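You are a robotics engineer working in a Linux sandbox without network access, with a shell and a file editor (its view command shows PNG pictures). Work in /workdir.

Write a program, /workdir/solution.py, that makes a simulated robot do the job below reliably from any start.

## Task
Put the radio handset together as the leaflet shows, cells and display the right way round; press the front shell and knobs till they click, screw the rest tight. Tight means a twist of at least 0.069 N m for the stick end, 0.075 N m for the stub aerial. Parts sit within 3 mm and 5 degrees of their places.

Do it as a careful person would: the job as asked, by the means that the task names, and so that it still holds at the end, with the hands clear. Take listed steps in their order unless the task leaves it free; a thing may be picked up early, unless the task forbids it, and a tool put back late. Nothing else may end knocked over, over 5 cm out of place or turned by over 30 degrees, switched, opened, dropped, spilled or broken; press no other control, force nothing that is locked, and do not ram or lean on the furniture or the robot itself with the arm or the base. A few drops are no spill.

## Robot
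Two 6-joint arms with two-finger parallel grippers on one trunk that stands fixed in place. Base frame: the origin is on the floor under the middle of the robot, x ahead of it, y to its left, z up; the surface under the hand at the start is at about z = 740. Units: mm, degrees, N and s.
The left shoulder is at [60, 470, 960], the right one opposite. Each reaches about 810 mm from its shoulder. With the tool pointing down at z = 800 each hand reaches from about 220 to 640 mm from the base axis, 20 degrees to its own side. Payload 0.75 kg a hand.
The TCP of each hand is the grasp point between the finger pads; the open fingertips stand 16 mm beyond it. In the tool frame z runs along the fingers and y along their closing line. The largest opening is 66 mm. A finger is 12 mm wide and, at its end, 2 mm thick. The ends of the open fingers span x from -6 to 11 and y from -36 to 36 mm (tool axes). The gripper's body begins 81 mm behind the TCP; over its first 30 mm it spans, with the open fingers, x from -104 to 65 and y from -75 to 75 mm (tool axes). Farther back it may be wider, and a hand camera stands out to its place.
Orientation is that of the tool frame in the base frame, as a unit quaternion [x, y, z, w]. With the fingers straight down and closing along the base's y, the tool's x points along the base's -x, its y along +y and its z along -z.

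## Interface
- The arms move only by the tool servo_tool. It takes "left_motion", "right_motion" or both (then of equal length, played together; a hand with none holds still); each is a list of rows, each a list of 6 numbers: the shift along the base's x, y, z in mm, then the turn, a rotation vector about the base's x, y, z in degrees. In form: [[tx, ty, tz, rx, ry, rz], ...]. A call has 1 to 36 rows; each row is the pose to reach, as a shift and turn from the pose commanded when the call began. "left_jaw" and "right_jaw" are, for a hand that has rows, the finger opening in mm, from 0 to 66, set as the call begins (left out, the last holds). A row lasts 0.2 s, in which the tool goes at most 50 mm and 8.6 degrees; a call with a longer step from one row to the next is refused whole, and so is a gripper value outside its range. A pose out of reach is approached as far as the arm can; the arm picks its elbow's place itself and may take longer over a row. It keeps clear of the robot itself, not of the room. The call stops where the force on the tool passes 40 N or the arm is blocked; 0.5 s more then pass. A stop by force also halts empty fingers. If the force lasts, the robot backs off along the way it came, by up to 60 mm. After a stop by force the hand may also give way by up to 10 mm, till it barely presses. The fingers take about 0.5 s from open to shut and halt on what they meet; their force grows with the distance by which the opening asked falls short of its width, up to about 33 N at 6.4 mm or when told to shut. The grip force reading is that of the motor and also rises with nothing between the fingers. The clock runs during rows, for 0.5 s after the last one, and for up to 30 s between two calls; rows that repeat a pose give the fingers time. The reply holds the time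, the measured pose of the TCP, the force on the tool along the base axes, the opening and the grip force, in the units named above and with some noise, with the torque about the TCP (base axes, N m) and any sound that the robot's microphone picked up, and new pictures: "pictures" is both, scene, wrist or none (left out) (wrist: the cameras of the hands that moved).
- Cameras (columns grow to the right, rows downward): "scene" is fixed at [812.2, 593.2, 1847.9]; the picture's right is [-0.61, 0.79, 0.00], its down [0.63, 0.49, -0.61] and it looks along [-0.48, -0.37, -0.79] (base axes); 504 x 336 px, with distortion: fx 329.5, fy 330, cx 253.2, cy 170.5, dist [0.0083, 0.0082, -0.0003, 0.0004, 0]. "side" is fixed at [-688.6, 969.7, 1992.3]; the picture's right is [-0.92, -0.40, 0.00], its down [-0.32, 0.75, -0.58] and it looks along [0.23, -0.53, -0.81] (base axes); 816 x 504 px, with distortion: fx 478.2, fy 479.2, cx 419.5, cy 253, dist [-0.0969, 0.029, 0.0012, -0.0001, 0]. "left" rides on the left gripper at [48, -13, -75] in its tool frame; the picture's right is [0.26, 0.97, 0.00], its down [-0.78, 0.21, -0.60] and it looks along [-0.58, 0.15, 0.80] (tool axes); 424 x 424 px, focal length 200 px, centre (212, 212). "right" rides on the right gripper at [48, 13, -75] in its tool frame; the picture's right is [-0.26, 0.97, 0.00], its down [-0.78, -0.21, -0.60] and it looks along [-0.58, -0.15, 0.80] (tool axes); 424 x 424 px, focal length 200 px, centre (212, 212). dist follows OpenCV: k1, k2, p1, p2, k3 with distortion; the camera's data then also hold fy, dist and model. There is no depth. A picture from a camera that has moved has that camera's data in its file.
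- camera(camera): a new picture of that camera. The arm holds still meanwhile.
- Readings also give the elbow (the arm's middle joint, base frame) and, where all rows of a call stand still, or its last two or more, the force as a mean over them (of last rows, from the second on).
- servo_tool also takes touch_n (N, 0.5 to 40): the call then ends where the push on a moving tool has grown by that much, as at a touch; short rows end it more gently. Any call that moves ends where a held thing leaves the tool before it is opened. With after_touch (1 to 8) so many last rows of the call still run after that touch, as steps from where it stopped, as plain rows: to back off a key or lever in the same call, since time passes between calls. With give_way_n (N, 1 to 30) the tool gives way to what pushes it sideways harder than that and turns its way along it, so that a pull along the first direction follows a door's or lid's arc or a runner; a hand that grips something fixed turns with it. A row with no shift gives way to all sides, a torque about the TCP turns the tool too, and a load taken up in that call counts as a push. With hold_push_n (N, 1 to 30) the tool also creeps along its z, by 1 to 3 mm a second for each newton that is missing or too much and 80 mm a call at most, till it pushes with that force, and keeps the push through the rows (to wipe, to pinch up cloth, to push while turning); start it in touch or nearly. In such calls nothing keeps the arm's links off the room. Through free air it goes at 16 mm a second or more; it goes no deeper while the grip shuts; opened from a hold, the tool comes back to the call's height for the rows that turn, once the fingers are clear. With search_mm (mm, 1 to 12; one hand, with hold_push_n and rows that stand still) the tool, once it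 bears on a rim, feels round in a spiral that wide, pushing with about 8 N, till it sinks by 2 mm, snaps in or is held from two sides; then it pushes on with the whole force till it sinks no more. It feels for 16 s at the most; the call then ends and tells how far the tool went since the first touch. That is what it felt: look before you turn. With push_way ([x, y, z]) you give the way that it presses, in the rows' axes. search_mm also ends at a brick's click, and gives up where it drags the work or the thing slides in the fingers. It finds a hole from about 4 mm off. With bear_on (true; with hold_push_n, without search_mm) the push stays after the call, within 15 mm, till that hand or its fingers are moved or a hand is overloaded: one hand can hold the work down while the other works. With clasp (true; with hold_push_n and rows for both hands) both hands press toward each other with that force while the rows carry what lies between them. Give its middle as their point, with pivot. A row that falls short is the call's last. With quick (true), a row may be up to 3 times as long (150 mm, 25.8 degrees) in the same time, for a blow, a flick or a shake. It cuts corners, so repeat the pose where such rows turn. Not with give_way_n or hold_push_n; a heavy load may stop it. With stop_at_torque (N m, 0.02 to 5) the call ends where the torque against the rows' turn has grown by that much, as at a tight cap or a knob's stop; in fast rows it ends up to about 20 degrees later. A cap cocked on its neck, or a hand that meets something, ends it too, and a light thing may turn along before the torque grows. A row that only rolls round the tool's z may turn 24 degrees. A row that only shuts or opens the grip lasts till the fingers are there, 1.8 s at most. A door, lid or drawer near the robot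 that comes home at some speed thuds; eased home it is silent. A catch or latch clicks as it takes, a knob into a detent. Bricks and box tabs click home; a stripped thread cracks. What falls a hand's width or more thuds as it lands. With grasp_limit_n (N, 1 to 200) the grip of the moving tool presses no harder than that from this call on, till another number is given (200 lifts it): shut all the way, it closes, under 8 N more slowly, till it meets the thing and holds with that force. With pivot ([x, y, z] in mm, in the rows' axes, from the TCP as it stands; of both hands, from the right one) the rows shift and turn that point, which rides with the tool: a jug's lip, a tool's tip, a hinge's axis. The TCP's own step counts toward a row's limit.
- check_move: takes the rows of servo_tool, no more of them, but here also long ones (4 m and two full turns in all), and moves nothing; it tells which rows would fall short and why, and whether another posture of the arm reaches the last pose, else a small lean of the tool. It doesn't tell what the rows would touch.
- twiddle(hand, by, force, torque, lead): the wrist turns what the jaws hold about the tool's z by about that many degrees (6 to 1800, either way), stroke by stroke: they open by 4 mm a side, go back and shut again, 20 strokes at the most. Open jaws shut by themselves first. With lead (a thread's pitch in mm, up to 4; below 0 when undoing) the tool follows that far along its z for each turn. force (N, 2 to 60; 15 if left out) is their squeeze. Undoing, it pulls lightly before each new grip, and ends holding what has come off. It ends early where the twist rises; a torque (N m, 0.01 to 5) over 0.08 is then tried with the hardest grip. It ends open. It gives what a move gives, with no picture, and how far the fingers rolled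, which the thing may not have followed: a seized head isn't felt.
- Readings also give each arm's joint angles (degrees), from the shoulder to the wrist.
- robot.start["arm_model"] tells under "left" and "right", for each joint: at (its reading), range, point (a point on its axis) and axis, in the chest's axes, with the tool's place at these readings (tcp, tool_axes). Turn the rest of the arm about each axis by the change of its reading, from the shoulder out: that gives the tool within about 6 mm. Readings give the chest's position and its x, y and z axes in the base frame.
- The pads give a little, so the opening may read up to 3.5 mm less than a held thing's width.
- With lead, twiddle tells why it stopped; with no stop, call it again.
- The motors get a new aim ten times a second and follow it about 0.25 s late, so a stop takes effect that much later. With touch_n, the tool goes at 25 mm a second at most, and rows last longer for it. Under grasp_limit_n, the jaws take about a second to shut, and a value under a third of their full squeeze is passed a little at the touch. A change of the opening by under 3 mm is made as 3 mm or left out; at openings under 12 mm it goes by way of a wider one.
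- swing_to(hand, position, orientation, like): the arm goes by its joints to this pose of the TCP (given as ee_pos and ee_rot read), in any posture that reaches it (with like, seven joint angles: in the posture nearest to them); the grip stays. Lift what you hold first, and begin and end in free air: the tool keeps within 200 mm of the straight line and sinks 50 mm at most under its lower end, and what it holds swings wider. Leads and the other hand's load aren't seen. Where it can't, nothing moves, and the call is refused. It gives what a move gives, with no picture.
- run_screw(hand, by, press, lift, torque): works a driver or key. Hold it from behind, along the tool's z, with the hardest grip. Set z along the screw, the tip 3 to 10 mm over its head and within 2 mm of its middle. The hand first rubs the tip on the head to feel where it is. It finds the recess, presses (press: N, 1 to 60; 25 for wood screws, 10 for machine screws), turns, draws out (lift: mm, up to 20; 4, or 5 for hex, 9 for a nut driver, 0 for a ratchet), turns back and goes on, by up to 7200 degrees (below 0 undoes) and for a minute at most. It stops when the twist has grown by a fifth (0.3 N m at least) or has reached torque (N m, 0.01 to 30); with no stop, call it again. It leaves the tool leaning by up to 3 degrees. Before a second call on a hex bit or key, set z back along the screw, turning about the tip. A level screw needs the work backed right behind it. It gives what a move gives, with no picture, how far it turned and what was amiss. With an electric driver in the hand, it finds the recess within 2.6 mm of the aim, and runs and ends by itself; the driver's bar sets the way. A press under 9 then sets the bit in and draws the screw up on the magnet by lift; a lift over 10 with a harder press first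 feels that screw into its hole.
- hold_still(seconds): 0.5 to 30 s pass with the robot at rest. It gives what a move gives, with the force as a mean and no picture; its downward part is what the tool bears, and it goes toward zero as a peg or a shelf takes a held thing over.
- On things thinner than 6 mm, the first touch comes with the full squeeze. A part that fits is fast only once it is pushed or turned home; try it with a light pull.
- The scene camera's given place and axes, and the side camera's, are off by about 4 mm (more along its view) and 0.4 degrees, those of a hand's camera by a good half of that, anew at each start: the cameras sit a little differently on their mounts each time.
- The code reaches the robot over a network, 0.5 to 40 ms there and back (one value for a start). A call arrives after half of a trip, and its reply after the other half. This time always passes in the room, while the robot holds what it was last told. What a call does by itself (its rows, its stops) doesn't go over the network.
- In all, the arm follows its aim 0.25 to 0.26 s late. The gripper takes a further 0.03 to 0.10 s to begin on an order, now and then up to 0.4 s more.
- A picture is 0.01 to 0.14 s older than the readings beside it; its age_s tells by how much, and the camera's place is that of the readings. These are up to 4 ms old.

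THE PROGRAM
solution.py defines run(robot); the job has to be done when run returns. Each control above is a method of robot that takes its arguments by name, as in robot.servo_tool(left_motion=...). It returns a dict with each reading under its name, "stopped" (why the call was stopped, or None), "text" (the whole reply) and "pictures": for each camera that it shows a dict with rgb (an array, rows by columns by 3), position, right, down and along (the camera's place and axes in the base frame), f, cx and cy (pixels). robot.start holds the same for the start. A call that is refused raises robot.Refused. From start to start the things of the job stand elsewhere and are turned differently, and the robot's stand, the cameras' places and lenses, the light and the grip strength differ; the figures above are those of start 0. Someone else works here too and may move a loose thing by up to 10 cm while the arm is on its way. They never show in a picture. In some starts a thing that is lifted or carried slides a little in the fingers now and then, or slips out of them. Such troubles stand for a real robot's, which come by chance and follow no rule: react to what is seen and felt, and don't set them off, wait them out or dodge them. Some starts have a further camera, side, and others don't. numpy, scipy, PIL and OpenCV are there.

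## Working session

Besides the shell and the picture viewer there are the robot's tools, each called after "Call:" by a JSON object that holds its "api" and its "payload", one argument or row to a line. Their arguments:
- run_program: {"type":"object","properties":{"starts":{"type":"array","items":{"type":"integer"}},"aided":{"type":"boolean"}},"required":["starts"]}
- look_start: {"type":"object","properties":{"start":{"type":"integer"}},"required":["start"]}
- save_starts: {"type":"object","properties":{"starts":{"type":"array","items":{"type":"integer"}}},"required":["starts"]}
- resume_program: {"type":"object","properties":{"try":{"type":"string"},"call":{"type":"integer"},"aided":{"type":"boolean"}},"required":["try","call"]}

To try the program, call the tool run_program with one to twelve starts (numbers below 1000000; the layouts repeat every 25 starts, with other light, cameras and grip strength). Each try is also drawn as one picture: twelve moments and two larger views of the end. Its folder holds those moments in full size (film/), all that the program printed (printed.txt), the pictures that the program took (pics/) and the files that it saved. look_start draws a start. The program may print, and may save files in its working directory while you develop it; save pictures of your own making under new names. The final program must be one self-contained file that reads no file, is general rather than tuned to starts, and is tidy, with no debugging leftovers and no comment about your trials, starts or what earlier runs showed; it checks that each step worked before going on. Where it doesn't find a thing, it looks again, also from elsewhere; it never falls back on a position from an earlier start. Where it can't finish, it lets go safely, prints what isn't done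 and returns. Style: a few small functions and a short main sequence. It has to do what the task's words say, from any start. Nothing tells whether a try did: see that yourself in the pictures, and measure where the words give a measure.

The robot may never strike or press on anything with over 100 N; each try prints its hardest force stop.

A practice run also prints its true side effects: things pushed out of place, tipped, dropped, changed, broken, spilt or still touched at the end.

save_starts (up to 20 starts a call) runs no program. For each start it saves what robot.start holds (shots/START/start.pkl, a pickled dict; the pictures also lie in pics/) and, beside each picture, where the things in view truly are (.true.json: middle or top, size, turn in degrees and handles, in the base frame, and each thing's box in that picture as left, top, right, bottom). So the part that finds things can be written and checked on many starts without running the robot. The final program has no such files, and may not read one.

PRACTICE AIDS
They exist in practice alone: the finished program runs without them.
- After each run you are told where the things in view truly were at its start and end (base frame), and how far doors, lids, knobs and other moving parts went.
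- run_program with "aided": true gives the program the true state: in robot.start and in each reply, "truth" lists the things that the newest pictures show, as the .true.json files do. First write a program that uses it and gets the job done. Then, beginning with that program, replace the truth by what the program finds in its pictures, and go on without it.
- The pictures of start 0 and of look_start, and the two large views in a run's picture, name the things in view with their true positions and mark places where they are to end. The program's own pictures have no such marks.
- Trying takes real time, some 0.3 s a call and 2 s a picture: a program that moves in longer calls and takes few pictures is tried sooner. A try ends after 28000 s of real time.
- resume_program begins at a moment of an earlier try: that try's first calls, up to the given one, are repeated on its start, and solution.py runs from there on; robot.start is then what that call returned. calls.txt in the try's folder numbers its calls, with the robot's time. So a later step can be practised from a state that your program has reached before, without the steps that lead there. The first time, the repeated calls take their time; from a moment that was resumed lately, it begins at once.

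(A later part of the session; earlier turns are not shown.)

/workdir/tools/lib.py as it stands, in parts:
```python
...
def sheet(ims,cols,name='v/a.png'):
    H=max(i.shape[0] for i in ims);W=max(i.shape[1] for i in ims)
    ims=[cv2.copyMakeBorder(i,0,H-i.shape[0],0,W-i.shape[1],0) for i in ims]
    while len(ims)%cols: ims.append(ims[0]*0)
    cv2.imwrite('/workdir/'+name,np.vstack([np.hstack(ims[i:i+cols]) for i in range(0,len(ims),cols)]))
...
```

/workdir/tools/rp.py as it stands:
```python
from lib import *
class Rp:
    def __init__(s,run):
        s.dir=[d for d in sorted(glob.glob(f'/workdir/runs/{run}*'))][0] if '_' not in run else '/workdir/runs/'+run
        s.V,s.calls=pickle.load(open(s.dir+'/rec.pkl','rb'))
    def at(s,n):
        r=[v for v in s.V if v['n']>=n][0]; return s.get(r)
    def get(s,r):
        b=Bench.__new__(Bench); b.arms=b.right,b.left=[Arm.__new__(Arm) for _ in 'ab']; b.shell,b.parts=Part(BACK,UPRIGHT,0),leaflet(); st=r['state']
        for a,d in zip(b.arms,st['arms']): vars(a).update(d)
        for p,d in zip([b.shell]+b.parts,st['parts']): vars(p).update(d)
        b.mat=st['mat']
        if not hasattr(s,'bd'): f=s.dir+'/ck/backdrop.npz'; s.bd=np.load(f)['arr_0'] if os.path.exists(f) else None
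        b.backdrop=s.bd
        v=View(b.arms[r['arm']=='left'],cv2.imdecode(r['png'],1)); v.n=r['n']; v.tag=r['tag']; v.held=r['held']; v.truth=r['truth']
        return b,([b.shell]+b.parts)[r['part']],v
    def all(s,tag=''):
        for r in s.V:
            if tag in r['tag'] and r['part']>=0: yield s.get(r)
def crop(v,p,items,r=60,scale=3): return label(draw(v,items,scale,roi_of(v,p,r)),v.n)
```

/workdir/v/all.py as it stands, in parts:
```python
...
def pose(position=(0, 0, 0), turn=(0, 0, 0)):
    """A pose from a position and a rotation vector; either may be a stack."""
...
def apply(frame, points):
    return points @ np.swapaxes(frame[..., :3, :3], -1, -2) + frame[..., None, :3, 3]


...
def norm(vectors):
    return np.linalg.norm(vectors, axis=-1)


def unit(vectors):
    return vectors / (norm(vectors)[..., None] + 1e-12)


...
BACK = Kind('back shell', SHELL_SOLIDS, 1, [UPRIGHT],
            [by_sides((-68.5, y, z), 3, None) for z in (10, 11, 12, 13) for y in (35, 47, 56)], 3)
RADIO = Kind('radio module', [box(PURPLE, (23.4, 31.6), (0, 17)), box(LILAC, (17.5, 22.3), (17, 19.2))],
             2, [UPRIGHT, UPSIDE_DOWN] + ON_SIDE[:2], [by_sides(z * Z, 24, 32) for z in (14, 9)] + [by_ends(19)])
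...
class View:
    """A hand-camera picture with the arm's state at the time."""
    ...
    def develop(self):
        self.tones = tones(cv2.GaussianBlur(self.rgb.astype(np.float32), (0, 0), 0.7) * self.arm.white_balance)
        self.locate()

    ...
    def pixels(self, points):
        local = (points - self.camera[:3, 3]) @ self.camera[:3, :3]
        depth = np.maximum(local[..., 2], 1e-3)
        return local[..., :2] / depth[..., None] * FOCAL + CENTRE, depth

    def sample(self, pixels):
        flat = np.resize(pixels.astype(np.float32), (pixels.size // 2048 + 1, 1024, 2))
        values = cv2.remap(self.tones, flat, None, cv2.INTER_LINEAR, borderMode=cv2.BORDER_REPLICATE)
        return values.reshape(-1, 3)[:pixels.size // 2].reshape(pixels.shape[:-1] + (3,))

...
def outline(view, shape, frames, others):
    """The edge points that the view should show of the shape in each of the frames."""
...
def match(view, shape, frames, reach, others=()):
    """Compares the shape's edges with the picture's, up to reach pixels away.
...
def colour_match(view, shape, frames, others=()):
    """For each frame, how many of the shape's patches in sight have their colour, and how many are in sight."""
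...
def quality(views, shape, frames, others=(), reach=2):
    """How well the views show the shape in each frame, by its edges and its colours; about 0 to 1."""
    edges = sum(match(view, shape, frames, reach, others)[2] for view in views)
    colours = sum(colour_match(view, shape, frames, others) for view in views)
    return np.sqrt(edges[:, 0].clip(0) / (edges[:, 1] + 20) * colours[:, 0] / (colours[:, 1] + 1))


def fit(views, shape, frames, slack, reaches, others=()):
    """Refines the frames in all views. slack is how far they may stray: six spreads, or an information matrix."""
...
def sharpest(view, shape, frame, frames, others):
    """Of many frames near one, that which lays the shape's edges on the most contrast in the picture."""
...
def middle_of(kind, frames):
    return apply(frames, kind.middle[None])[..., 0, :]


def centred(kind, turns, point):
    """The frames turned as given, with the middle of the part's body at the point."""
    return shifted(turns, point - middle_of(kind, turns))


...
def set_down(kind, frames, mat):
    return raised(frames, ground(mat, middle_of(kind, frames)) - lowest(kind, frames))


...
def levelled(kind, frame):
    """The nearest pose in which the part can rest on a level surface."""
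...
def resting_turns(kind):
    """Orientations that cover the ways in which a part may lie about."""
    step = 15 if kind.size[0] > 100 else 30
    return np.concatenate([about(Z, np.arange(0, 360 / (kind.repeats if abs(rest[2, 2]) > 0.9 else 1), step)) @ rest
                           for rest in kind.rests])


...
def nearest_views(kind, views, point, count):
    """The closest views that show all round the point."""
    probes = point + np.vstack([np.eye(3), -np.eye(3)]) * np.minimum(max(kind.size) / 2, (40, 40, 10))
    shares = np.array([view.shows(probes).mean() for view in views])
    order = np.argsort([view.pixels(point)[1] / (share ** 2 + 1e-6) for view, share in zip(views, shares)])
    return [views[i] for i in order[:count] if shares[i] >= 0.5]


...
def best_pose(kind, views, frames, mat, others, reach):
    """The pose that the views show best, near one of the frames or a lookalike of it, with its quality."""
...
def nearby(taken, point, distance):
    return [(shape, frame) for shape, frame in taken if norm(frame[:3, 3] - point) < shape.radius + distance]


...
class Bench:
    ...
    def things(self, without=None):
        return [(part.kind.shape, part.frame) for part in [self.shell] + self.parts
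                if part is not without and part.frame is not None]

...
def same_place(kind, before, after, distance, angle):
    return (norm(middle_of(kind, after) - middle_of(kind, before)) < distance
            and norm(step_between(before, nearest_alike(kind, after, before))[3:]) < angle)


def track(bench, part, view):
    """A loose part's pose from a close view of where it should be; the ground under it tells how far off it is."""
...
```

View /workdir/v/a.png

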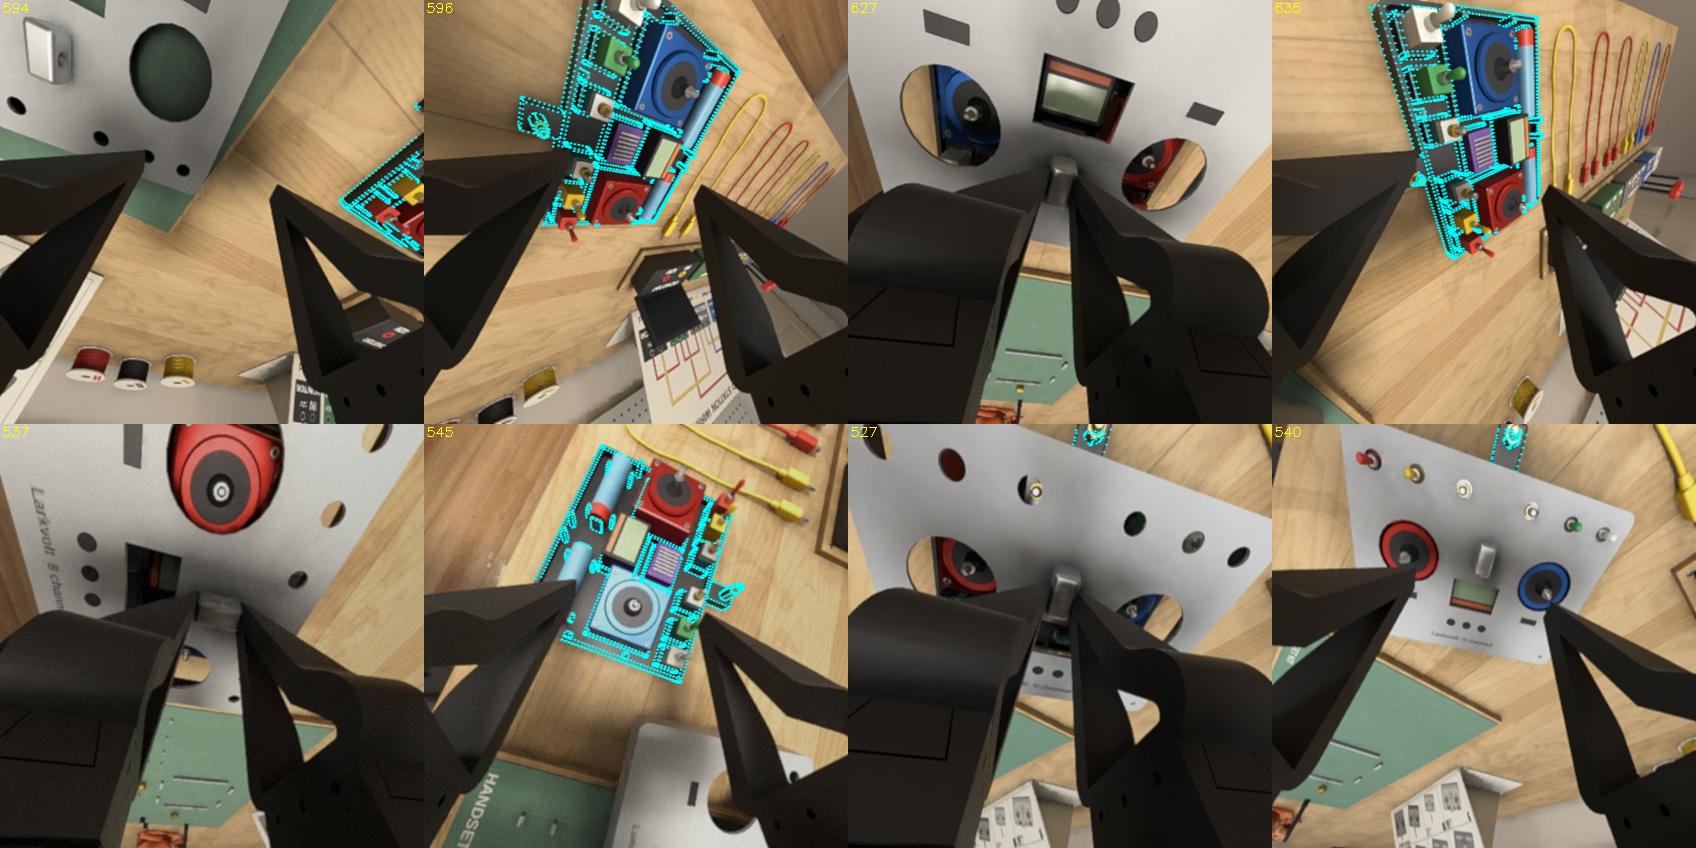

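```bash
cd /workdir && cat > tools/t11.py <<'E'
from rp import *
import collections
for d in sorted(glob.glob('/workdir/runs/*/rec.pkl')):
    run=d.split('/')[-2]
    try:
        R=Rp(run); C=collections.Counter(v['tag'].split('/')[-1] for v in R.V); b,p,v=R.get(R.V[-1])
        print(run,dict(C),bool(v.truth))
    except Exception as e: print(run,'ERR',repr(e)[:80])
print([t for t in v.truth if 'toggle' in t['name'] or 'shell' in t['name']][:3])
E
cd tools; python t11.py; awk '/== part 8/,/END/' ../runs/030_start210/log.txt | cut -c1-150 | head -8;  awk '/== part 2/,/END/' ../runs/030_start219/log.txt | cut -c1-150 | grep -v "move \[" | head -12
```

```text
020_start23 {'survey': 22, 'approach': 9, 'put_down': 3, 'insert': 4} True
021_start0 {'survey': 22, 'approach': 21, 'put_down': 8, 'insert': 12} True
021_start19 {'survey': 22, 'approach': 1} True
021_start23 {'survey': 22, 'approach': 23, 'put_down': 11, 'insert': 22} True
021_start5 {'survey': 22, 'approach': 9, 'put_down': 3, 'insert': 13} True
022_start0 {'approach': 1} True
023_start0 {'approach': 5, 'insert': 3, 'seat': 3, 'put_down': 2} True
024_start0 {'approach': 5, 'insert': 3, 'seat': 6, 'put_down': 2} True
025_start0 {'approach': 1, 'put_down': 1} True
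026_start0 {'check_hole': 6, 'approach': 10, 'put_down': 5, 'look_around': 15, 'insert': 3, 'seat': 12} True
027_start0 {'check_hole': 1} True
028_start0 {'check_hole': 2, 'approach': 4, 'put_down': 1, 'insert': 1, 'seat': 2} True
029_start0 {'check_hole': 4, 'approach': 7, 'put_down': 3, 'look_around': 28, 'insert': 5, 'check_seat': 11} True
030_start201 {'survey': 22, 'approach': 32, 'look_around': 130, 'insert': 27, 'check_seat': 12} True
030_start202 {'survey': 22, 'approach': 11, 'look_around': 18, 'insert': 11, 'check_seat': 5} True
030_start203 {'survey': 22, 'approach': 32, 'look_around': 58, 'insert': 22, 'check_seat': 29} True
030_start204 {'survey': 22, 'approach': 32, 'look_around': 110, 'insert': 26, 'check_seat': 17} True
030_start207 {'survey': 176, 'approach': 19, 'look_around': 55, 'insert': 3, 'check_seat': 3} True
030_start210 {'survey': 22, 'approach': 19, 'look_around': 94, 'insert': 20, 'check_seat': 8} True
030_start213 {'survey': 22, 'approach': 33, 'look_around': 25, 'insert': 22, 'check_seat': 24, 'check_hole': 4} True
030_start219 {'survey': 22, 'approach': 4, 'look_around': 61, 'insert': 1, 'check_seat': 1} True
[{'name': 'toggle switch', 'centre': [399.0, -64.0, 764.0], 'size': [14.0, 14.0, 47.0], 'yaw': 56.0, 'tilt': 0, 'foot_top_z': [740.0, 787.0]}, {'name': 'toggle switch', 'centre': [431.0, -217.0, 778.0], 'size': [14.0, 14.0, 47.0], 'yaw': -145.0, 'tilt': 0, 'foot_top_z': [754.0, 801.0]}, {'name': 'toggle switch', 'centre': [386.0, -290.0, 764.0], 'size': [14.0, 14.0, 47.0], 'yaw': -111.0, 'tilt': 0, 'foot_top_z': [740.0, 787.0]}]
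[579] == part 8 white toggle real 915s cpu 57s
[579] MISHAP move_on/approach/plan no way to take it
[579] == part 8 white toggle real 915s cpu 57s
[581]   handset moved [-0.1 -0.2 -0.6  0.1  0.   0.1]
[581] SEEK
[591]   found [749.6 164.1 753.6] tilt 91 False truth err [ 221.  -341.6  -14.8] tilt 0 yaw 98.0
[591] == part 8 white toggle real 933s cpu 60s
[591] MISHAP move_on/approach/plan no way to take it
[117] == part 2 cell real 258s cpu 34s
[117]  plan left cost 3.7 final True w 18.0 open 24.0 tilt 15/0 from [384.7  56.2 749.3] tilt 90 to [446.8 295.1 753.6] tilt 90
[120]   track [386.2  53.9 749. ] tilt 90 moved [ 1.5 -2.4 -0.3 -0.  -0.3  0.4] q 0.43 truth err [ 4.8 -1.8  0. ] tilt 0 yaw 75.0
[127]    STOP stopped in row 6 (left hand): the held thing left the tool; the commanded pose is now the measured one
[127] MISHAP move_on/insert/travel stopped in row 6 (left hand): the held thing left the tool; the commanded pose is now the measured one
[127] == part 2 cell real 272s cpu 34s
[133]   handset moved [ 0.3 -0.3 -0.1  0.3  0.1  0.2]
[133] SEEK
[143]   found [395.3  57.2 750.1] tilt 90 False truth err [4.2 0.3 1.4] tilt 50 yaw 82.0
[143] == part 2 cell real 295s cpu 36s
[143] MISHAP move_on/approach/plan no way to take it
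[143] == part 2 cell real 296s cpu 36s
```

```bash
cd /workdir && cat tools/det.py tools/par.sh; cat > tools/t11.py <<'E'
from rp import *
R=Rp('030_start210'); ims=[]
b,p,v=R.at(591)
V=[]
for r in R.V[:22]:
    w=View.__new__(View); w.arm=b.arms[r['arm']=='left']; w.joints=r['joints']; w.opening=r['opening']; w.rgb=cv2.imdecode(r['png'],1); w.shade=0; w.n=r['n']; w.develop(); V.append(w)
k=p.kind; true=pose((325,-283,740))
print([t for r in R.V[:22] for t in r['truth'] if 'toggle' in t['name'] and abs(t['centre'][0]-325)<9][:1])
W=nearest_views(k,V,middle_of(k,true),6)
f,q=best_pose(k,W,centred(k,resting_turns(k),middle_of(k,true)),b.mat,[],10); print(f[:3,3],q)
for w in W: ims.append(crop(w,middle_of(k,true),[],35,3)); print(quality([w],k.shape,f[None]),colour_match(w,k.shape,f[None]),match(w,k.shape,f[None],2)[2],w.sample(w.pixels(middle_of(k,true))[0]))
W=nearest_views(k,V,middle_of(k,p.frame),6); print(quality(W,k.shape,p.frame[None]))
for w in W: ims.append(crop(w,middle_of(k,p.frame),[(k.shape,p.frame)],35,3))
W=[R.at(n)[2] for n in (583,585,587,589,591)]; print(quality(W,k.shape,p.frame[None]))
for w in W: ims.append(crop(w,middle_of(k,p.frame),[],35,3))
sheet(ims,6)
E
cd tools; python t11.py
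```

```text
from lib import *
ORDER=[(FRONT,1),(GIMBALS[0],1),(GIMBALS[1],1),(CELL,2),(DISPLAY,1),(RADIO,1),(AERIAL,1)]+[(k,1) for k in TOGGLES[:3]]+[(TOGGLES[3],1),(KNOB,2),(POT,2),(STICK_END,2)]
KEY={'front shell':'front','potentiometer':'potent','stick end':'stick end'}
def detect(n,verbose=True):
    arms,V,T,mat=calibrated(n); V=[v for v in V if v.tag=='survey']; t0=time.time()
    votes=Votes(V,mat[:2,3]-(196,450),mat[:2,3]+(210,450)); taken=[(Shape([box(GREY,(150,190),(0,18))]+SHELL_SOLIDS[-3:]),mat)]; out=[]; s=''
    for kind,c in ORDER:
        res=find(kind,c,votes,mat,taken); s+=f' MISS {kind.name}'*(c-len(res))
        if 'q' in sys.argv: s+=' '+kind.name[:4]+''.join(' %d'%(100*q) for _,q in res)
        for f,q in res:
            taken.append((kind.shape,f)); P=apply(f,kind.shape.corners); cen=apply(f,((kind.shape.corners.max(0)+kind.shape.corners.min(0))/2)[None])[0]
            key=KEY.get(kind.name,kind.name.split()[-1]); ts=[t for t in T if key in t['name']]
            t=min(ts,key=lambda t:norm(cen-t['centre'])) if ts else None; e=norm(cen-t['centre']) if t else -1; tilt=np.degrees(np.arccos(np.clip(f[2,2],-1,1)))
            out.append((kind,f,q,t)); bad=t and (e>2.2 or abs(tilt-t['tilt'])>6 and kind is not CELL) or q<.55
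            if bad: s+=f" | {kind.name} q{q:.2f} e{e:.1f} tilt {tilt:.0f}/{t and t['tilt']}"
    print(n[-3:],len(out),'%.1fs'%(time.time()-t0),s,flush=True)
    return arms,V,T,mat,out
if __name__=='__main__':
    for n in ALL+['012_start23']:
        if len(sys.argv)<2 or n[-3:] in sys.argv: detect(n)
#!/bin/bash
# par.sh script: runs on both cores
python $1 100 101 102 103 104 105 t23 $2 > /tmp/o1 2>&1 & python $1 106 107 108 109 110 111 $2 > /tmp/o2 2>&1; wait; cat /tmp/o1 /tmp/o2
[{'name': 'toggle switch', 'centre': [325.0, -283.0, 764.0], 'size': [14.0, 14.0, 47.0], 'yaw': -49.0, 'tilt': 0, 'foot_top_z': [740.0, 787.0]}]
[ 328.57 -282.78  740.17] 0.5967234270337386
[0.72] [[ 9.96 10.  ]] [[53.47 73.95]] [5.51 0.04 0.06]
[0.55] [[22.7 39. ]] [[54.33 80.49]] [5.33 0.06 0.09]
[0.51] [[20.72 37.  ]] [[46.79 77.83]] [5.34 0.05 0.07]
[0.62] [[35.23 60.  ]] [[74.66 91.44]] [4.97 0.14 0.2 ]
[0.37] [[11.11 31.  ]] [[37.02 75.23]] [5.2  0.07 0.09]
[0.]
[0.]
```

View /workdir/v/a.png

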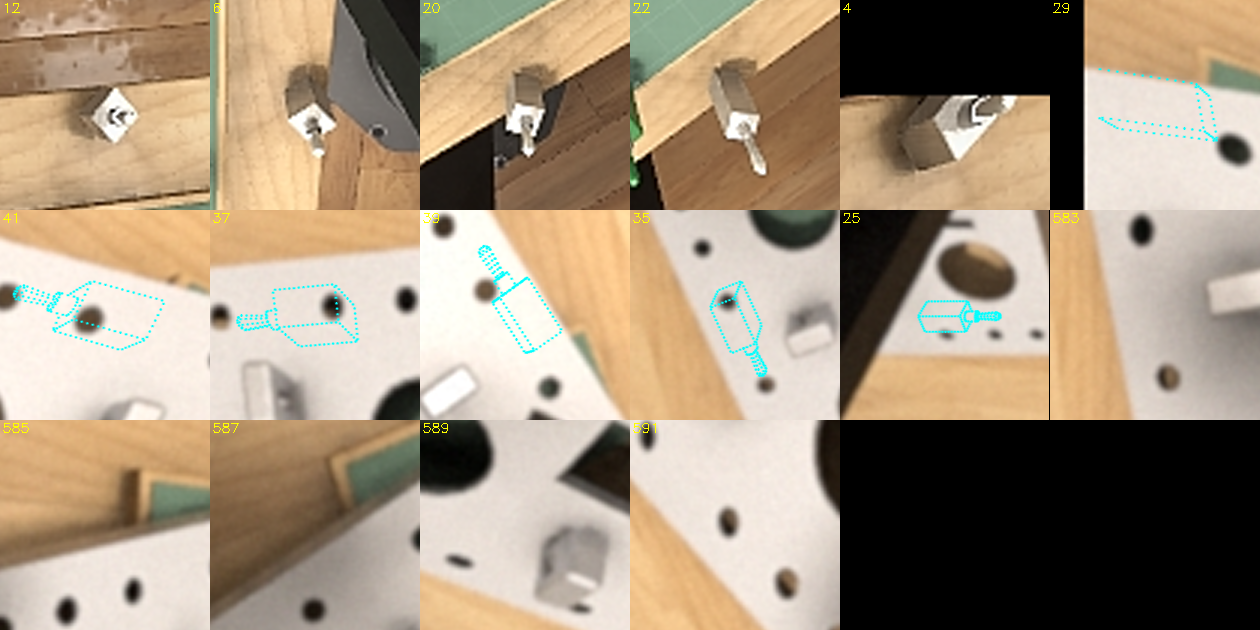

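```bash
cd /workdir && cat > tools/ds.py <<'E'
from rp import *
KEY={'front shell':'front','potentiometer':'potent','stick end':'stick end','back shell':'back','radio module':'radio'}
def cen(kind,f):
    c=kind.shape.corners; return apply(f,((c.max(0)+c.min(0))/2)[None])[...,0,:]
def truth_of(kind,f,T):
    ts=[t for t in T or [] if KEY.get(kind.name,kind.name.split()[-1]) in t['name'] and 'centre' in t]
    return min(ts,key=lambda t:norm(cen(kind,f)-t['centre'])) if ts else None
def tiltof(f): return np.degrees(np.arccos(np.clip(f[2,2],-1,1)))
def runs(pat=('021','023','024','026','028','029','03','04','05')):
    return [d.split('/')[-2] for d in sorted(glob.glob('/workdir/runs/*/rec.pkl')) if d.split('/')[-2].startswith(tuple(pat))]
def cases(tag,pat=None):
    for run in (runs(pat) if pat else runs()):
        R=Rp(run)
        for r in R.V:
            if r['tag'].split('/')[-1]==tag and r['part']>=0 and r['truth']:
                b,p,v=R.get(r); v.run=run[:3]+'_'+run[9:]; v.id=f'{v.run}:{v.n}'; yield b,p,v
def case(i):
    run,n=i.split(':'); b,p,v=Rp(run.replace('_','_start')).at(int(n)); v.id=i; return b,p,v
def pmap(f,items):
    import multiprocessing as mp
    global _F,_I; _F,_I=f,items
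    with mp.Pool(2) as P: return P.map(_call,range(len(items)),4)
def _call(i): return _F(_I[i])
def ids(tag,pat=None): return [(run,k) for run in (runs(pat) if pat else runs()) for k,r in enumerate(RP(run).V) if r['tag'].split('/')[-1]==tag and r['part']>=0 and r['truth']]
_R={}
def RP(run):
    if run not in _R:
        _R[run]=Rp(run); _R[run].calls=None
        for r in _R[run].V: r['png']=r['png'] if r['tag'].split('/')[-1]!='survey' or r['part']<0 else None
    return _R[run]
def get(i):
    run,k=i; b,p,v=RP(run).get(RP(run).V[k]); v.run=run[:3]+'_'+run[9:]; v.id=f'{v.run}:{v.n}'; return b,p,v
E
cat > tools/trk.py <<'E'
from ds import *
def one(i):
    b,p,v=get(i); k=p.kind
    if k is BACK: return None
    t=truth_of(k,p.frame,v.truth)
    if not t: return None
    e0=cen(k,p.frame)-t['centre']; t0=time.time()
    v.shade=SH
    try: f=track(b,p,v); e=cen(k,f)-t['centre']; tl=tiltof(f)
    except Mishap: e=None; tl=None
    return v.id,k.name,e0,e,tl,t['tilt'],tiltof(p.frame),time.time()-t0
SH=float(sys.argv[1])
R=[r for r in pmap(one,ids('approach')) if r]
E=[]
for id,k,e0,e,tl,tt,tp,dt in R:
    there=norm(e0)<15
    if e is None:
        if there: print(id,k,'LOST',e0)
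    elif not there: print(id,k,'GHOST',norm(e0).round(),norm(e).round())
    else:
        E.append(e)
        if norm(e[:2])>2.6 or abs(e[2])>2 or abs(tl-tt)>8 and k!='cell': print(id,k,'prior',e0.round(1),'err',e.round(1),'tilt %.0f true %d prior %.0f'%(tl,tt,tp))
E=np.array(E); print(len(E),'rms',np.sqrt((E**2).mean(0)),'median',np.median(norm(E)),'time',np.mean([r[-1] for r in R]))
E
cd tools; time python trk.py 0
```

```text
021_0:180 yellow toggle prior [-2.5 -0.3  1.1] err [-2.8 -0.1 -0.2] tilt 90 true 90 prior 89
021_0:254 white toggle prior [-1.9  0.1 -0.2] err [-2.6  0.2 -0.3] tilt 0 true 0 prior 0
021_0:292 potentiometer prior [-2.  -0.5 -1.1] err [-2.7 -0.6 -0.3] tilt 0 true 0 prior 5
021_0:392 blue gimbal prior [ 0.8 -0.9  0.6] err [ 1.6 -2.3 -0.6] tilt 16 true 18 prior 16
021_23:64 radio module prior [-3.2  1.8  0.9] err [-2.6  1.8  0.7] tilt 0 true 0 prior 0
021_23:80 radio module prior [-3.2  1.5  0.5] err [-2.7  1.4  0.6] tilt 0 true 0 prior 0
021_23:118 cell prior [-3.5  0.9  0.3] err [-5.3  1.7  1.6] tilt 116 true 23 prior 112
021_23:140 display prior [-3.2  1.9  1. ] err [-3.5  2.2  0.6] tilt 0 true 0 prior 0
021_23:155 display prior [-2.7  2.4  0.5] err [-2.3  1.8  0.6] tilt 0 true 0 prior 0
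021_23:193 red toggle prior [-2.9  1.8 -0.3] err [-2.9  1.8 -0.3] tilt 0 true 0 prior 0
021_23:214 red toggle prior [-3.   1.6 -0.3] err [-2.9  1.6 -0.3] tilt 0 true 0 prior 0
021_23:238 yellow toggle prior [-3.   2.  -0.3] err [-2.9  1.2 -0.3] tilt 0 true 0 prior 0
021_23:257 yellow toggle prior [-3.5  1.7 -0.4] err [-3.   1.4 -0.3] tilt 0 true 0 prior 0
021_23:276 green toggle prior [-2.9  1.8 -0.2] err [-2.6  1.5 -0.3] tilt 0 true 0 prior 0
021_23:298 green toggle prior [-3.3  1.9 -0.3] err [-3.1  0.9 -0.3] tilt 0 true 0 prior 0
021_23:315 white toggle prior [-3.2  1.7 -0.2] err [-2.9  2.2 -0.3] tilt 0 true 0 prior 0
021_23:333 white toggle prior [-3.3  1.1 -0.2] err [-2.9  0.9 -0.3] tilt 0 true 0 prior 0
021_23:355 potentiometer prior [-2.9  1.7 -0.4] err [-2.8  1.7 -0.3] tilt 0 true 0 prior 0
021_23:372 potentiometer prior [-2.9  1.4 -0.4] err [-2.6  1.3 -0.3] tilt 0 true 0 prior 0
021_23:391 potentiometer prior [-3.1  1.8 -0.3] err [-2.8  1.5 -0.3] tilt 0 true 0 prior 0
021_23:413 potentiometer prior [-3.5  1.7 -0.4] err [-3.4  1.6 -0.3] tilt 0 true 0 prior 0
021_23:441 red gimbal prior [-3.   1.4  0.7] err [-3.1  2.5 -0. ] tilt 1 true 0 prior 0
021_23:460 red gimbal prior [-3.1  2.2  0.3] err [-3.2  2.2  0.2] tilt 1 true 0 prior 0
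021_23:481 blue gimbal prior [-3.2  0.8  1.9] err [-3.3  1.3 -0.4] tilt 18 true 18 prior 20
021_23:500 blue gimbal prior [-2.9  1.4 -0.2] err [-2.4  1.8 -0.1] tilt 0 true 0 prior 0
021_5:67 radio module prior [-2.5 -1.9  1.1] err [-3.1 -1.6  0.7] tilt 0 true 0 prior 0
021_5:83 radio module prior [-2.9 -2.   0.3] err [-2.7 -2.   0.7] tilt 0 true 0 prior 0
021_5:101 cell prior [-3.  -2.8  0.9] err [-2.3 -2.1  0.1] tilt 90 true 90 prior 90
021_5:120 cell prior [-2.2 -2.3  1. ] err [-2.6 -1.5  0.1] tilt 90 true 20 prior 90
021_5:138 display prior [-2.8 -2.1  0.8] err [-2.6 -1.9  0.6] tilt 0 true 0 prior 0
021_5:165 red toggle prior [-2.4 -2.  -0.4] err [-3.  -1.9 -0.3] tilt 0 true 0 prior 0
021_5:187 red toggle prior [-0.8 -2.5  4.9] err [-2.7 -1.7 -0.1] tilt 2 true 0 prior 2
021_5:204 yellow toggle prior [-2.1 -2.  -0.3] err [-2.5 -2.1 -0.3] tilt 0 true 0 prior 0
023_0:439 front shell prior [-2.1 -0.5 -0. ] err [-2.7 -0.1  0.1] tilt 0 true 0 prior 0
024_0:439 front shell prior [-2.1 -0.5 -0. ] err [-2.7 -0.1  0.2] tilt 0 true 0 prior 0
026_0:590 stick end LOST [-1.06 -0.26  0.18]
028_0:560 stick end prior [-2.3  2.3  0.1] err [ 1.  -6.1 -3.7] tilt 96 true 90 prior 90
029_0:560 stick end prior [-2.3  2.3  0.1] err [-0.4 -3.2 -0.3] tilt 90 true 90 prior 90
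030_201:145 display prior [-2.1 -1.1  0.6] err [-2.3 -1.5  0.6] tilt 0 true 0 prior 0
030_201:226 yellow toggle prior [-2.3 -1.  -0.2] err [-2.5 -1.  -0.3] tilt 0 true 0 prior 0
030_201:261 green toggle prior [-2.1 -0.7  0.2] err [-2.  -2.3 -0.2] tilt 90 true 90 prior 90
030_201:362 potentiometer prior [-0.7 -0.6 -0.3] err [-2.7 -0.9 -0.3] tilt 0 true 0 prior 0
030_201:395 potentiometer prior [-2.2 -0.9 -0.5] err [-2.7 -1.1 -0.3] tilt 0 true 0 prior 3
030_201:477 red gimbal prior [ 1.7  1.1 -0.2] err [-0.   3.4 -0.2] tilt 0 true 0 prior 0
030_201:528 front shell prior [-2.2 -1.1 -0.1] err [-2.3 -1.3  0.1] tilt 0 true 0 prior 1
030_201:797 front shell prior [-2.3 -1.3  0.3] err [-2.3 -1.4  0. ] tilt 0 true 0 prior 0
030_201:875 front shell prior [-2.5 -1.6  0.2] err [-2.1 -1.6  0.1] tilt 0 true 0 prior 0
030_202:152 display prior [ 0.7 -1.1 -0.4] err [ 2.  -1.7  0.3] tilt 177 true 90 prior 180
030_202:270 yellow toggle prior [ 1.  -0.1  3. ] err [ 3.4  0.7 -0.3] tilt 0 true 0 prior 2
030_203:114 cell prior [ 1.5 -0.5  0.5] err [ 3.2 -1.  -0. ] tilt 90 true 0 prior 90
030_203:276 yellow toggle prior [ 1.2 -0.3 -0.5] err [-2.1  0.4  9.6] tilt 2 true 0 prior 1
030_203:278 yellow toggle prior [-2.1  0.4  9.6] err [-2.8 -0.1 12. ] tilt 7 true 0 prior 2
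030_203:342 white toggle prior [1.1 0.8 0.3] err [ 2.7  0.6 -0.3] tilt 0 true 0 prior 2
030_203:427 potentiometer prior [2.6 0.7 1.1] err [ 3.2  0.  -0.3] tilt 0 true 0 prior 8
030_203:475 potentiometer prior [ 1.8 -0.1 -3.3] err [ 5.   1.2 -4.3] tilt 0 true 0 prior 0
030_203:506 potentiometer prior [ 1.9 -0.2 -3.5] err [ 5.3  1.3 -4.3] tilt 0 true 0 prior 0
030_203:545 potentiometer prior [ 1.6 -0.3 -3.3] err [ 4.7  1.2 -4.3] tilt 0 true 0 prior 0
030_203:621 blue gimbal prior [ 0.3 -0.2  3. ] err [ 2.6 -0.8  0.8] tilt 19 true 18 prior 20
030_203:635 blue gimbal prior [ 0.5 -2.1 -0.2] err [ 1.6 -0.2  2. ] tilt 5 true 0 prior 0
030_203:720 knob prior [ 1.9 -0.8  0.2] err [ 1.9 -2.1  0.2] tilt 0 true 0 prior 0
030_204:433 potentiometer prior [-0.5  0.8 -3.6] err [ 2.9  1.1 -4.3] tilt 0 true 0 prior 0
030_204:475 potentiometer prior [-0.1  0.2 -4.3] err [ 3.5  1.6 -4.3] tilt 0 true 0 prior 0
030_204:496 red gimbal prior [-0.8  2.1  2.3] err [ 3.4  1.3 -0.2] tilt 20 true 22 prior 22
030_204:512 red gimbal LOST [ 0.47 -7.71 -0.25]
030_204:552 blue gimbal prior [-1.2  2.3  2.4] err [2.1 3.5 0.3] tilt 21 true 20 prior 21
030_207:81 radio module prior [-2.3  0.6  0.6] err [-2.4  1.3  0.7] tilt 0 true 0 prior 0
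030_207:123 cell prior [-1.9  0.3  1.3] err [-2.5  0.8  0.1] tilt 90 true 0 prior 89
030_207:142 display prior [-2.   0.6  1. ] err [-2.2  1.4  0.7] tilt 0 true 0 prior 0
030_207:156 display prior [-1.4  1.1  0.6] err [-1.7  0.7  0.6] tilt 180 true 0 prior 0
030_207:158 display LOST [-1.68  0.69  0.59]
030_207:240 display GHOST 360.0 357.0
030_207:308 display GHOST 359.0 359.0
030_207:383 display GHOST 358.0 359.0
030_207:522 display GHOST 358.0 357.0
030_207:524 display GHOST 357.0 357.0
030_207:600 display GHOST 358.0 359.0
030_207:675 display GHOST 359.0 359.0
030_207:677 display GHOST 359.0 356.0
030_210:69 radio module prior [2.9 0.1 0.9] err [3.3 0.5 0.6] tilt 0 true 0 prior 0
030_210:84 radio module prior [ 3.1 -1.1  0.6] err [ 2.9 -0.5  0.7] tilt 0 true 0 prior 0
030_210:138 cell prior [ 2.2 -0.4  1.4] err [ 2.9 -1.3 -0. ] tilt 90 true 112 prior 89
030_210:164 display prior [2.4 1.3 0.6] err [ 2.8 -0.8 -0.2] tilt 20 true 21 prior 23
030_210:181 display prior [ 3.7 -0.1  0.6] err [ 3.  -0.3  0.6] tilt 0 true 0 prior 0
030_210:205 red toggle prior [ 3.2  0.3 -0.4] err [ 3.7  0.  -0.3] tilt 0 true 0 prior 0
030_210:219 red toggle prior [ 3.1  0.6 -0.3] err [ 3.   0.2 -0.3] tilt 0 true 0 prior 0
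030_210:259 red toggle prior [ 3.  -0.1 -1.7] err [1.6 3.4 9. ] tilt 5 true 0 prior 1
030_210:261 red toggle prior [1.6 3.4 9. ] err [1.1 3.7 8.5] tilt 6 true 0 prior 5
030_210:332 red toggle prior [ 3.5 -0.1 -0.8] err [ 3.6  0.1 -0.2] tilt 90 true 90 prior 90
030_210:350 red toggle prior [ 2.6 -1.2 -0.2] err [ 3.1 -0.5 -0.2] tilt 90 true 90 prior 90
030_210:367 red toggle prior [ 4.6  1.4 -0.3] err [ 3.4  0.5 -0.3] tilt 0 true 0 prior 0
030_210:396 yellow toggle prior [ 3.3  0.5 -0.3] err [ 3.2  0.6 -0.3] tilt 0 true 0 prior 0
030_210:410 yellow toggle prior [ 4.   0.6 -0.3] err [ 3.1  0.9 -0.3] tilt 0 true 0 prior 0
030_210:489 yellow toggle prior [2.7 0.  2.1] err [ 3.2 -0.1  0. ] tilt 3 true 0 prior 0
030_210:528 green toggle prior [ 3.7  0.1 -0. ] err [ 3.3 -0.2 -0.3] tilt 0 true 0 prior 0
030_210:543 green toggle prior [ 3.  -0.5 -0.3] err [ 3.2 -0.8 -0.3] tilt 0 true 0 prior 0
030_213:69 radio module prior [-2.2 -2.1  1.1] err [-1.3 -3.1 -0.5] tilt 28 true 32 prior 31
030_213:84 radio module prior [-0.8 -1.6  0.6] err [-1.7 -2.8  0.7] tilt 0 true 0 prior 0
030_213:108 cell prior [ 0.1 -2.9  0.4] err [-0.5 -2.6  0. ] tilt 90 true 0 prior 90
030_213:150 display prior [-0.9 -2.6  1. ] err [-1.  -2.7  0.6] tilt 0 true 0 prior 0
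030_213:228 yellow toggle prior [-1.3 -2.6 -0.3] err [-0.8 -2.5 -0.3] tilt 0 true 0 prior 0
030_213:264 green toggle prior [-1.4 -2.6 -0.2] err [-1.5 -2.4  0.2] tilt 92 true 90 prior 90
030_213:342 white toggle prior [ 0.6 -3.1 -0.3] err [-0.9 -2.8 -0.3] tilt 0 true 0 prior 0
030_213:378 potentiometer prior [-0.6 -2.6 -0.3] err [-1.7 -2.9 -0.3] tilt 0 true 0 prior 0
030_213:409 potentiometer prior [-1.1 -2.3 -0.1] err [-1.2 -2.5 -0.3] tilt 0 true 0 prior 0
030_213:499 blue gimbal prior [-1.4 -3.6 -0.2] err [-0.9 -2.5 -0.1] tilt 0 true 0 prior 0
030_213:668 stick end prior [-2.1 -0.4 -0.2] err [-0.4 -2.8 -0.3] tilt 90 true 90 prior 90
030_213:686 stick end prior [ 1.6 -1.  -0.1] err [-1.3 -2.5 -0.1] tilt 0 true 0 prior 0
030_213:777 stick end prior [ 1.  -0.8 -0.1] err [-1.3 -2.7  0.2] tilt 4 true 0 prior 0
030_219:71 radio module prior [3.5 0.1 0.1] err [ 2.5 -1.  -0.3] tilt 90 true 90 prior 90
030_219:90 radio module prior [5.7 0.2 0.6] err [ 3.7 -0.6  0.7] tilt 0 true 0 prior 0
030_219:120 cell prior [3.5 0.5 0.2] err [ 4.8 -1.8  0. ] tilt 90 true 0 prior 90
235 rms [2.12 1.51 1.51] median 2.439796536641705 time 0.07799793529510499
real	0m13.493s
user	0m22.958s
sys	0m0.938s
```

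```bash
cd /workdir && cat >> tools/ds.py <<'E'
def gauge(b):
    m=b.mat[:3,3]; return np.array([m[0]-(np.round((m[0]-10)/50)*50+10),m[1]-(np.round((m[1]-30)/50)*50+30),0])
E
cat > tools/trk.py <<'E'
from ds import *
import ds,lib
def slid(frame,point,step,turn):
    grid = np.array(list(itertools.product(range(-7, 8), range(-7, 8), [0], [0], [0], range(-3, 4))))
    return pose(point + step * grid[:, :3], turn * grid[:, 3:]) @ pose(-point) @ frame
def contrast(view,shape,frame,others):
    _, index, _, origin, lever, tangent, _ = outline(view, shape, frame[None], others)
    px=view.pixels(origin + lever)[0]; along = view.pixels(origin + lever + tangent)[0] - px
    across = unit(along[:, ::-1] * (1, -1)); w=norm(along)
    return (np.tanh(norm(view.sample(px + across) - view.sample(px - across))/.4)*w).sum()/(w.sum()+20)
def track2(b,p,v,mode):
    k=p.kind; others = nearby(b.things(p), p.frame[:3, 3], k.shape.radius + 40); f=p.frame; mid=middle_of(k,f)
    level=set_down(k,levelled(k,f),b.mat)
    if same_place(k,f,level,3,7): f=level
    prior=f; turn=min(5,100/k.shape.radius)
    for s in (1,.35): f=sharpest(v,k.shape,f,slid(f,middle_of(k,f),s,turn*s),others)
    if mode>=1: f=fit([v],k.shape,f[None],np.array([2,2,.3,.3,.3,10]) if prior is level else np.array([2,2,.5,3,3,10]),(3,2,2),others)[0][0]
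    return f,quality([v],k.shape,f[None],others)[0],contrast(v,k.shape,f,others)
def one(i):
    b,p,v=get(i); k=p.kind
    if k is BACK: return None
    t=truth_of(k,p.frame,v.truth)
    if not t: return None
    c=t['centre']+gauge(b); e0=cen(k,p.frame)-c; out=[]
    try: f=track(b,p,v); out.append((cen(k,f)-c,tiltof(f),1,1))
    except Mishap: out.append((e0*np.nan,0,0,0))
    v.shade=.8
    for m in(0,1): f,q,cc=track2(b,p,v,m); out.append((cen(k,f)-c,tiltof(f),q,cc))
    return v.id,k.name,e0,t['tilt'],tiltof(p.frame),out
R=[r for r in pmap(one,ids('approach')) if r]
E=[]
for id,k,e0,tt,tp,out in R:
    there=norm(e0)<15; e=np.array([o[0] for o in out])
    if there: E.append(np.vstack([e0,e]))
    if not there or not(norm(e)<2.8).all() or abs(tp-tt)>30 and k!='cell' or out[2][2]<.45: print(id,k[:10],'prior %.1f tilt %d/%d'%(norm(e0),tp,tt),'err',norm(e).round(1),'q %.2f c %.2f'%out[2][2:])
E=np.array(E); print(len(E),'rms',np.sqrt(np.nanmean(norm(E)**2,0)),'median',np.nanmedian(norm(E),0))
print(np.percentile([r[-1][2][2:] for r in R],[5,10,25,50],axis=0).T)
E
cd tools; time python trk.py 0
```

```text
021_0:390 blue gimba prior 2.6 tilt 19/18 err [4.  3.5 3.5] q 0.66 c 0.44
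021_0:392 blue gimba prior 2.9 tilt 16/18 err [4.1 3.2 3. ] q 0.80 c 0.46
021_23:118 cell prior 0.8 tilt 111/23 err [2.9 1.3 1.3] q 0.95 c 0.63
021_5:187 red toggle prior 5.3 tilt 1/0 err [0.3 5.3 5.4] q 0.88 c 0.60
026_0:590 stick end prior 1.0 tilt 90/90 err [nan 1.1 1.1] q 0.68 c 0.54
026_0:692 stick end prior 6.4 tilt 21/0 err [1.  4.4 4.3] q 0.73 c 0.47
028_0:560 stick end prior 2.7 tilt 90/90 err [7.4 2.4 2.5] q 0.85 c 0.57
028_0:563 stick end prior 7.4 tilt 95/90 err [0.8 4.1 3.4] q 0.84 c 0.69
029_0:560 stick end prior 2.7 tilt 90/90 err [3.2 2.4 2.5] q 0.86 c 0.58
030_201:477 red gimbal prior 4.3 tilt 0/0 err [4.9 1.1 0.9] q 0.88 c 0.51
030_201:509 blue gimba prior 3.2 tilt 0/0 err [3.2 0.5 0.5] q 0.87 c 0.45
030_202:152 display prior 0.5 tilt 179/90 err [1.5 2.1 1.4] q 0.52 c 0.70
030_202:169 display prior 4.0 tilt 90/0 err [1.3 1.6 1.7] q 0.46 c 0.55
030_202:270 yellow tog prior 3.1 tilt 1/0 err [3.  3.6 3.4] q 0.85 c 0.63
030_203:276 yellow tog prior 0.6 tilt 1/0 err [10.3  2.1  1.9] q 0.76 c 0.58
030_203:278 yellow tog prior 10.3 tilt 2/0 err [12.7 10.4 10.5] q 0.73 c 0.61
030_203:475 potentiome prior 3.3 tilt 0/0 err [5.8 4.7 4.7] q 1.20 c 0.49
030_203:506 potentiome prior 3.5 tilt 0/0 err [6.  4.9 4.8] q 1.11 c 0.51
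030_203:545 potentiome prior 3.4 tilt 0/0 err [5.6 4.6 4.6] q 1.17 c 0.50
030_203:621 blue gimba prior 3.2 tilt 20/18 err [1.6 3.  3.1] q 0.85 c 0.55
030_204:433 potentiome prior 3.7 tilt 0/0 err [5.7 5.7 5.7] q 1.23 c 0.55
030_204:475 potentiome prior 4.6 tilt 0/0 err [6.  4.8 4.9] q 1.22 c 0.50
030_204:496 red gimbal prior 2.4 tilt 22/22 err [4.1 4.6 4.3] q 0.73 c 0.47
030_204:512 red gimbal prior 9.4 tilt 0/0 err [nan 0.5 0.5] q 0.95 c 0.49
030_204:552 blue gimba prior 2.6 tilt 21/20 err [3.4 2.4 2.2] q 0.75 c 0.54
030_204:594 front shel prior 86.0 tilt 0/0 err [ nan 93.1 92.8] q 0.00 c 0.11
030_207:158 display prior 0.6 tilt 179/0 err [nan 0.6 0.7] q 0.20 c 0.55
030_207:172 display prior 140.8 tilt 90/0 err [  nan 143.4 143.3] q 0.00 c 0.17
030_207:240 display prior 360.6 tilt 78/0 err [357.9 364.7 364.5] q 0.23 c 0.32
030_207:242 display prior 357.9 tilt 90/0 err [  nan 358.4 357.2] q 0.34 c 0.24
030_207:308 display prior 360.0 tilt 79/0 err [359.9 363.4 363.3] q 0.33 c 0.31
030_207:383 display prior 359.1 tilt 79/0 err [360.1 363.5 363.3] q 0.30 c 0.34
030_207:522 display prior 359.1 tilt 79/0 err [357.7 363.4 362.7] q 0.33 c 0.30
030_207:524 display prior 357.7 tilt 87/0 err [358.  355.5 355.8] q 0.60 c 0.44
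030_207:600 display prior 359.0 tilt 79/0 err [359.7 362.4 362.4] q 0.39 c 0.30
030_207:675 display prior 360.2 tilt 78/0 err [360.  364.3 364.1] q 0.32 c 0.33
030_207:677 display prior 360.0 tilt 90/0 err [356.5 364.9 363.6] q 0.25 c 0.31
030_207:679 display prior 356.5 tilt 90/0 err [  nan 355.5 355.6] q 0.44 c 0.45
030_210:259 red toggle prior 1.7 tilt 1/0 err [9.8 4.5 4.4] q 0.69 c 0.47
030_210:261 red toggle prior 9.8 tilt 5/0 err [ 9.4 10.  10.1] q 0.84 c 0.54
238 rms [1.99 2.03 1.7  1.69] median [0.82 0.78 0.76 0.8 ]
[[0.48 0.69 0.81 0.88]
 [0.4  0.47 0.54 0.6 ]]
real	0m48.218s
user	1m20.802s
sys	0m5.866s
```

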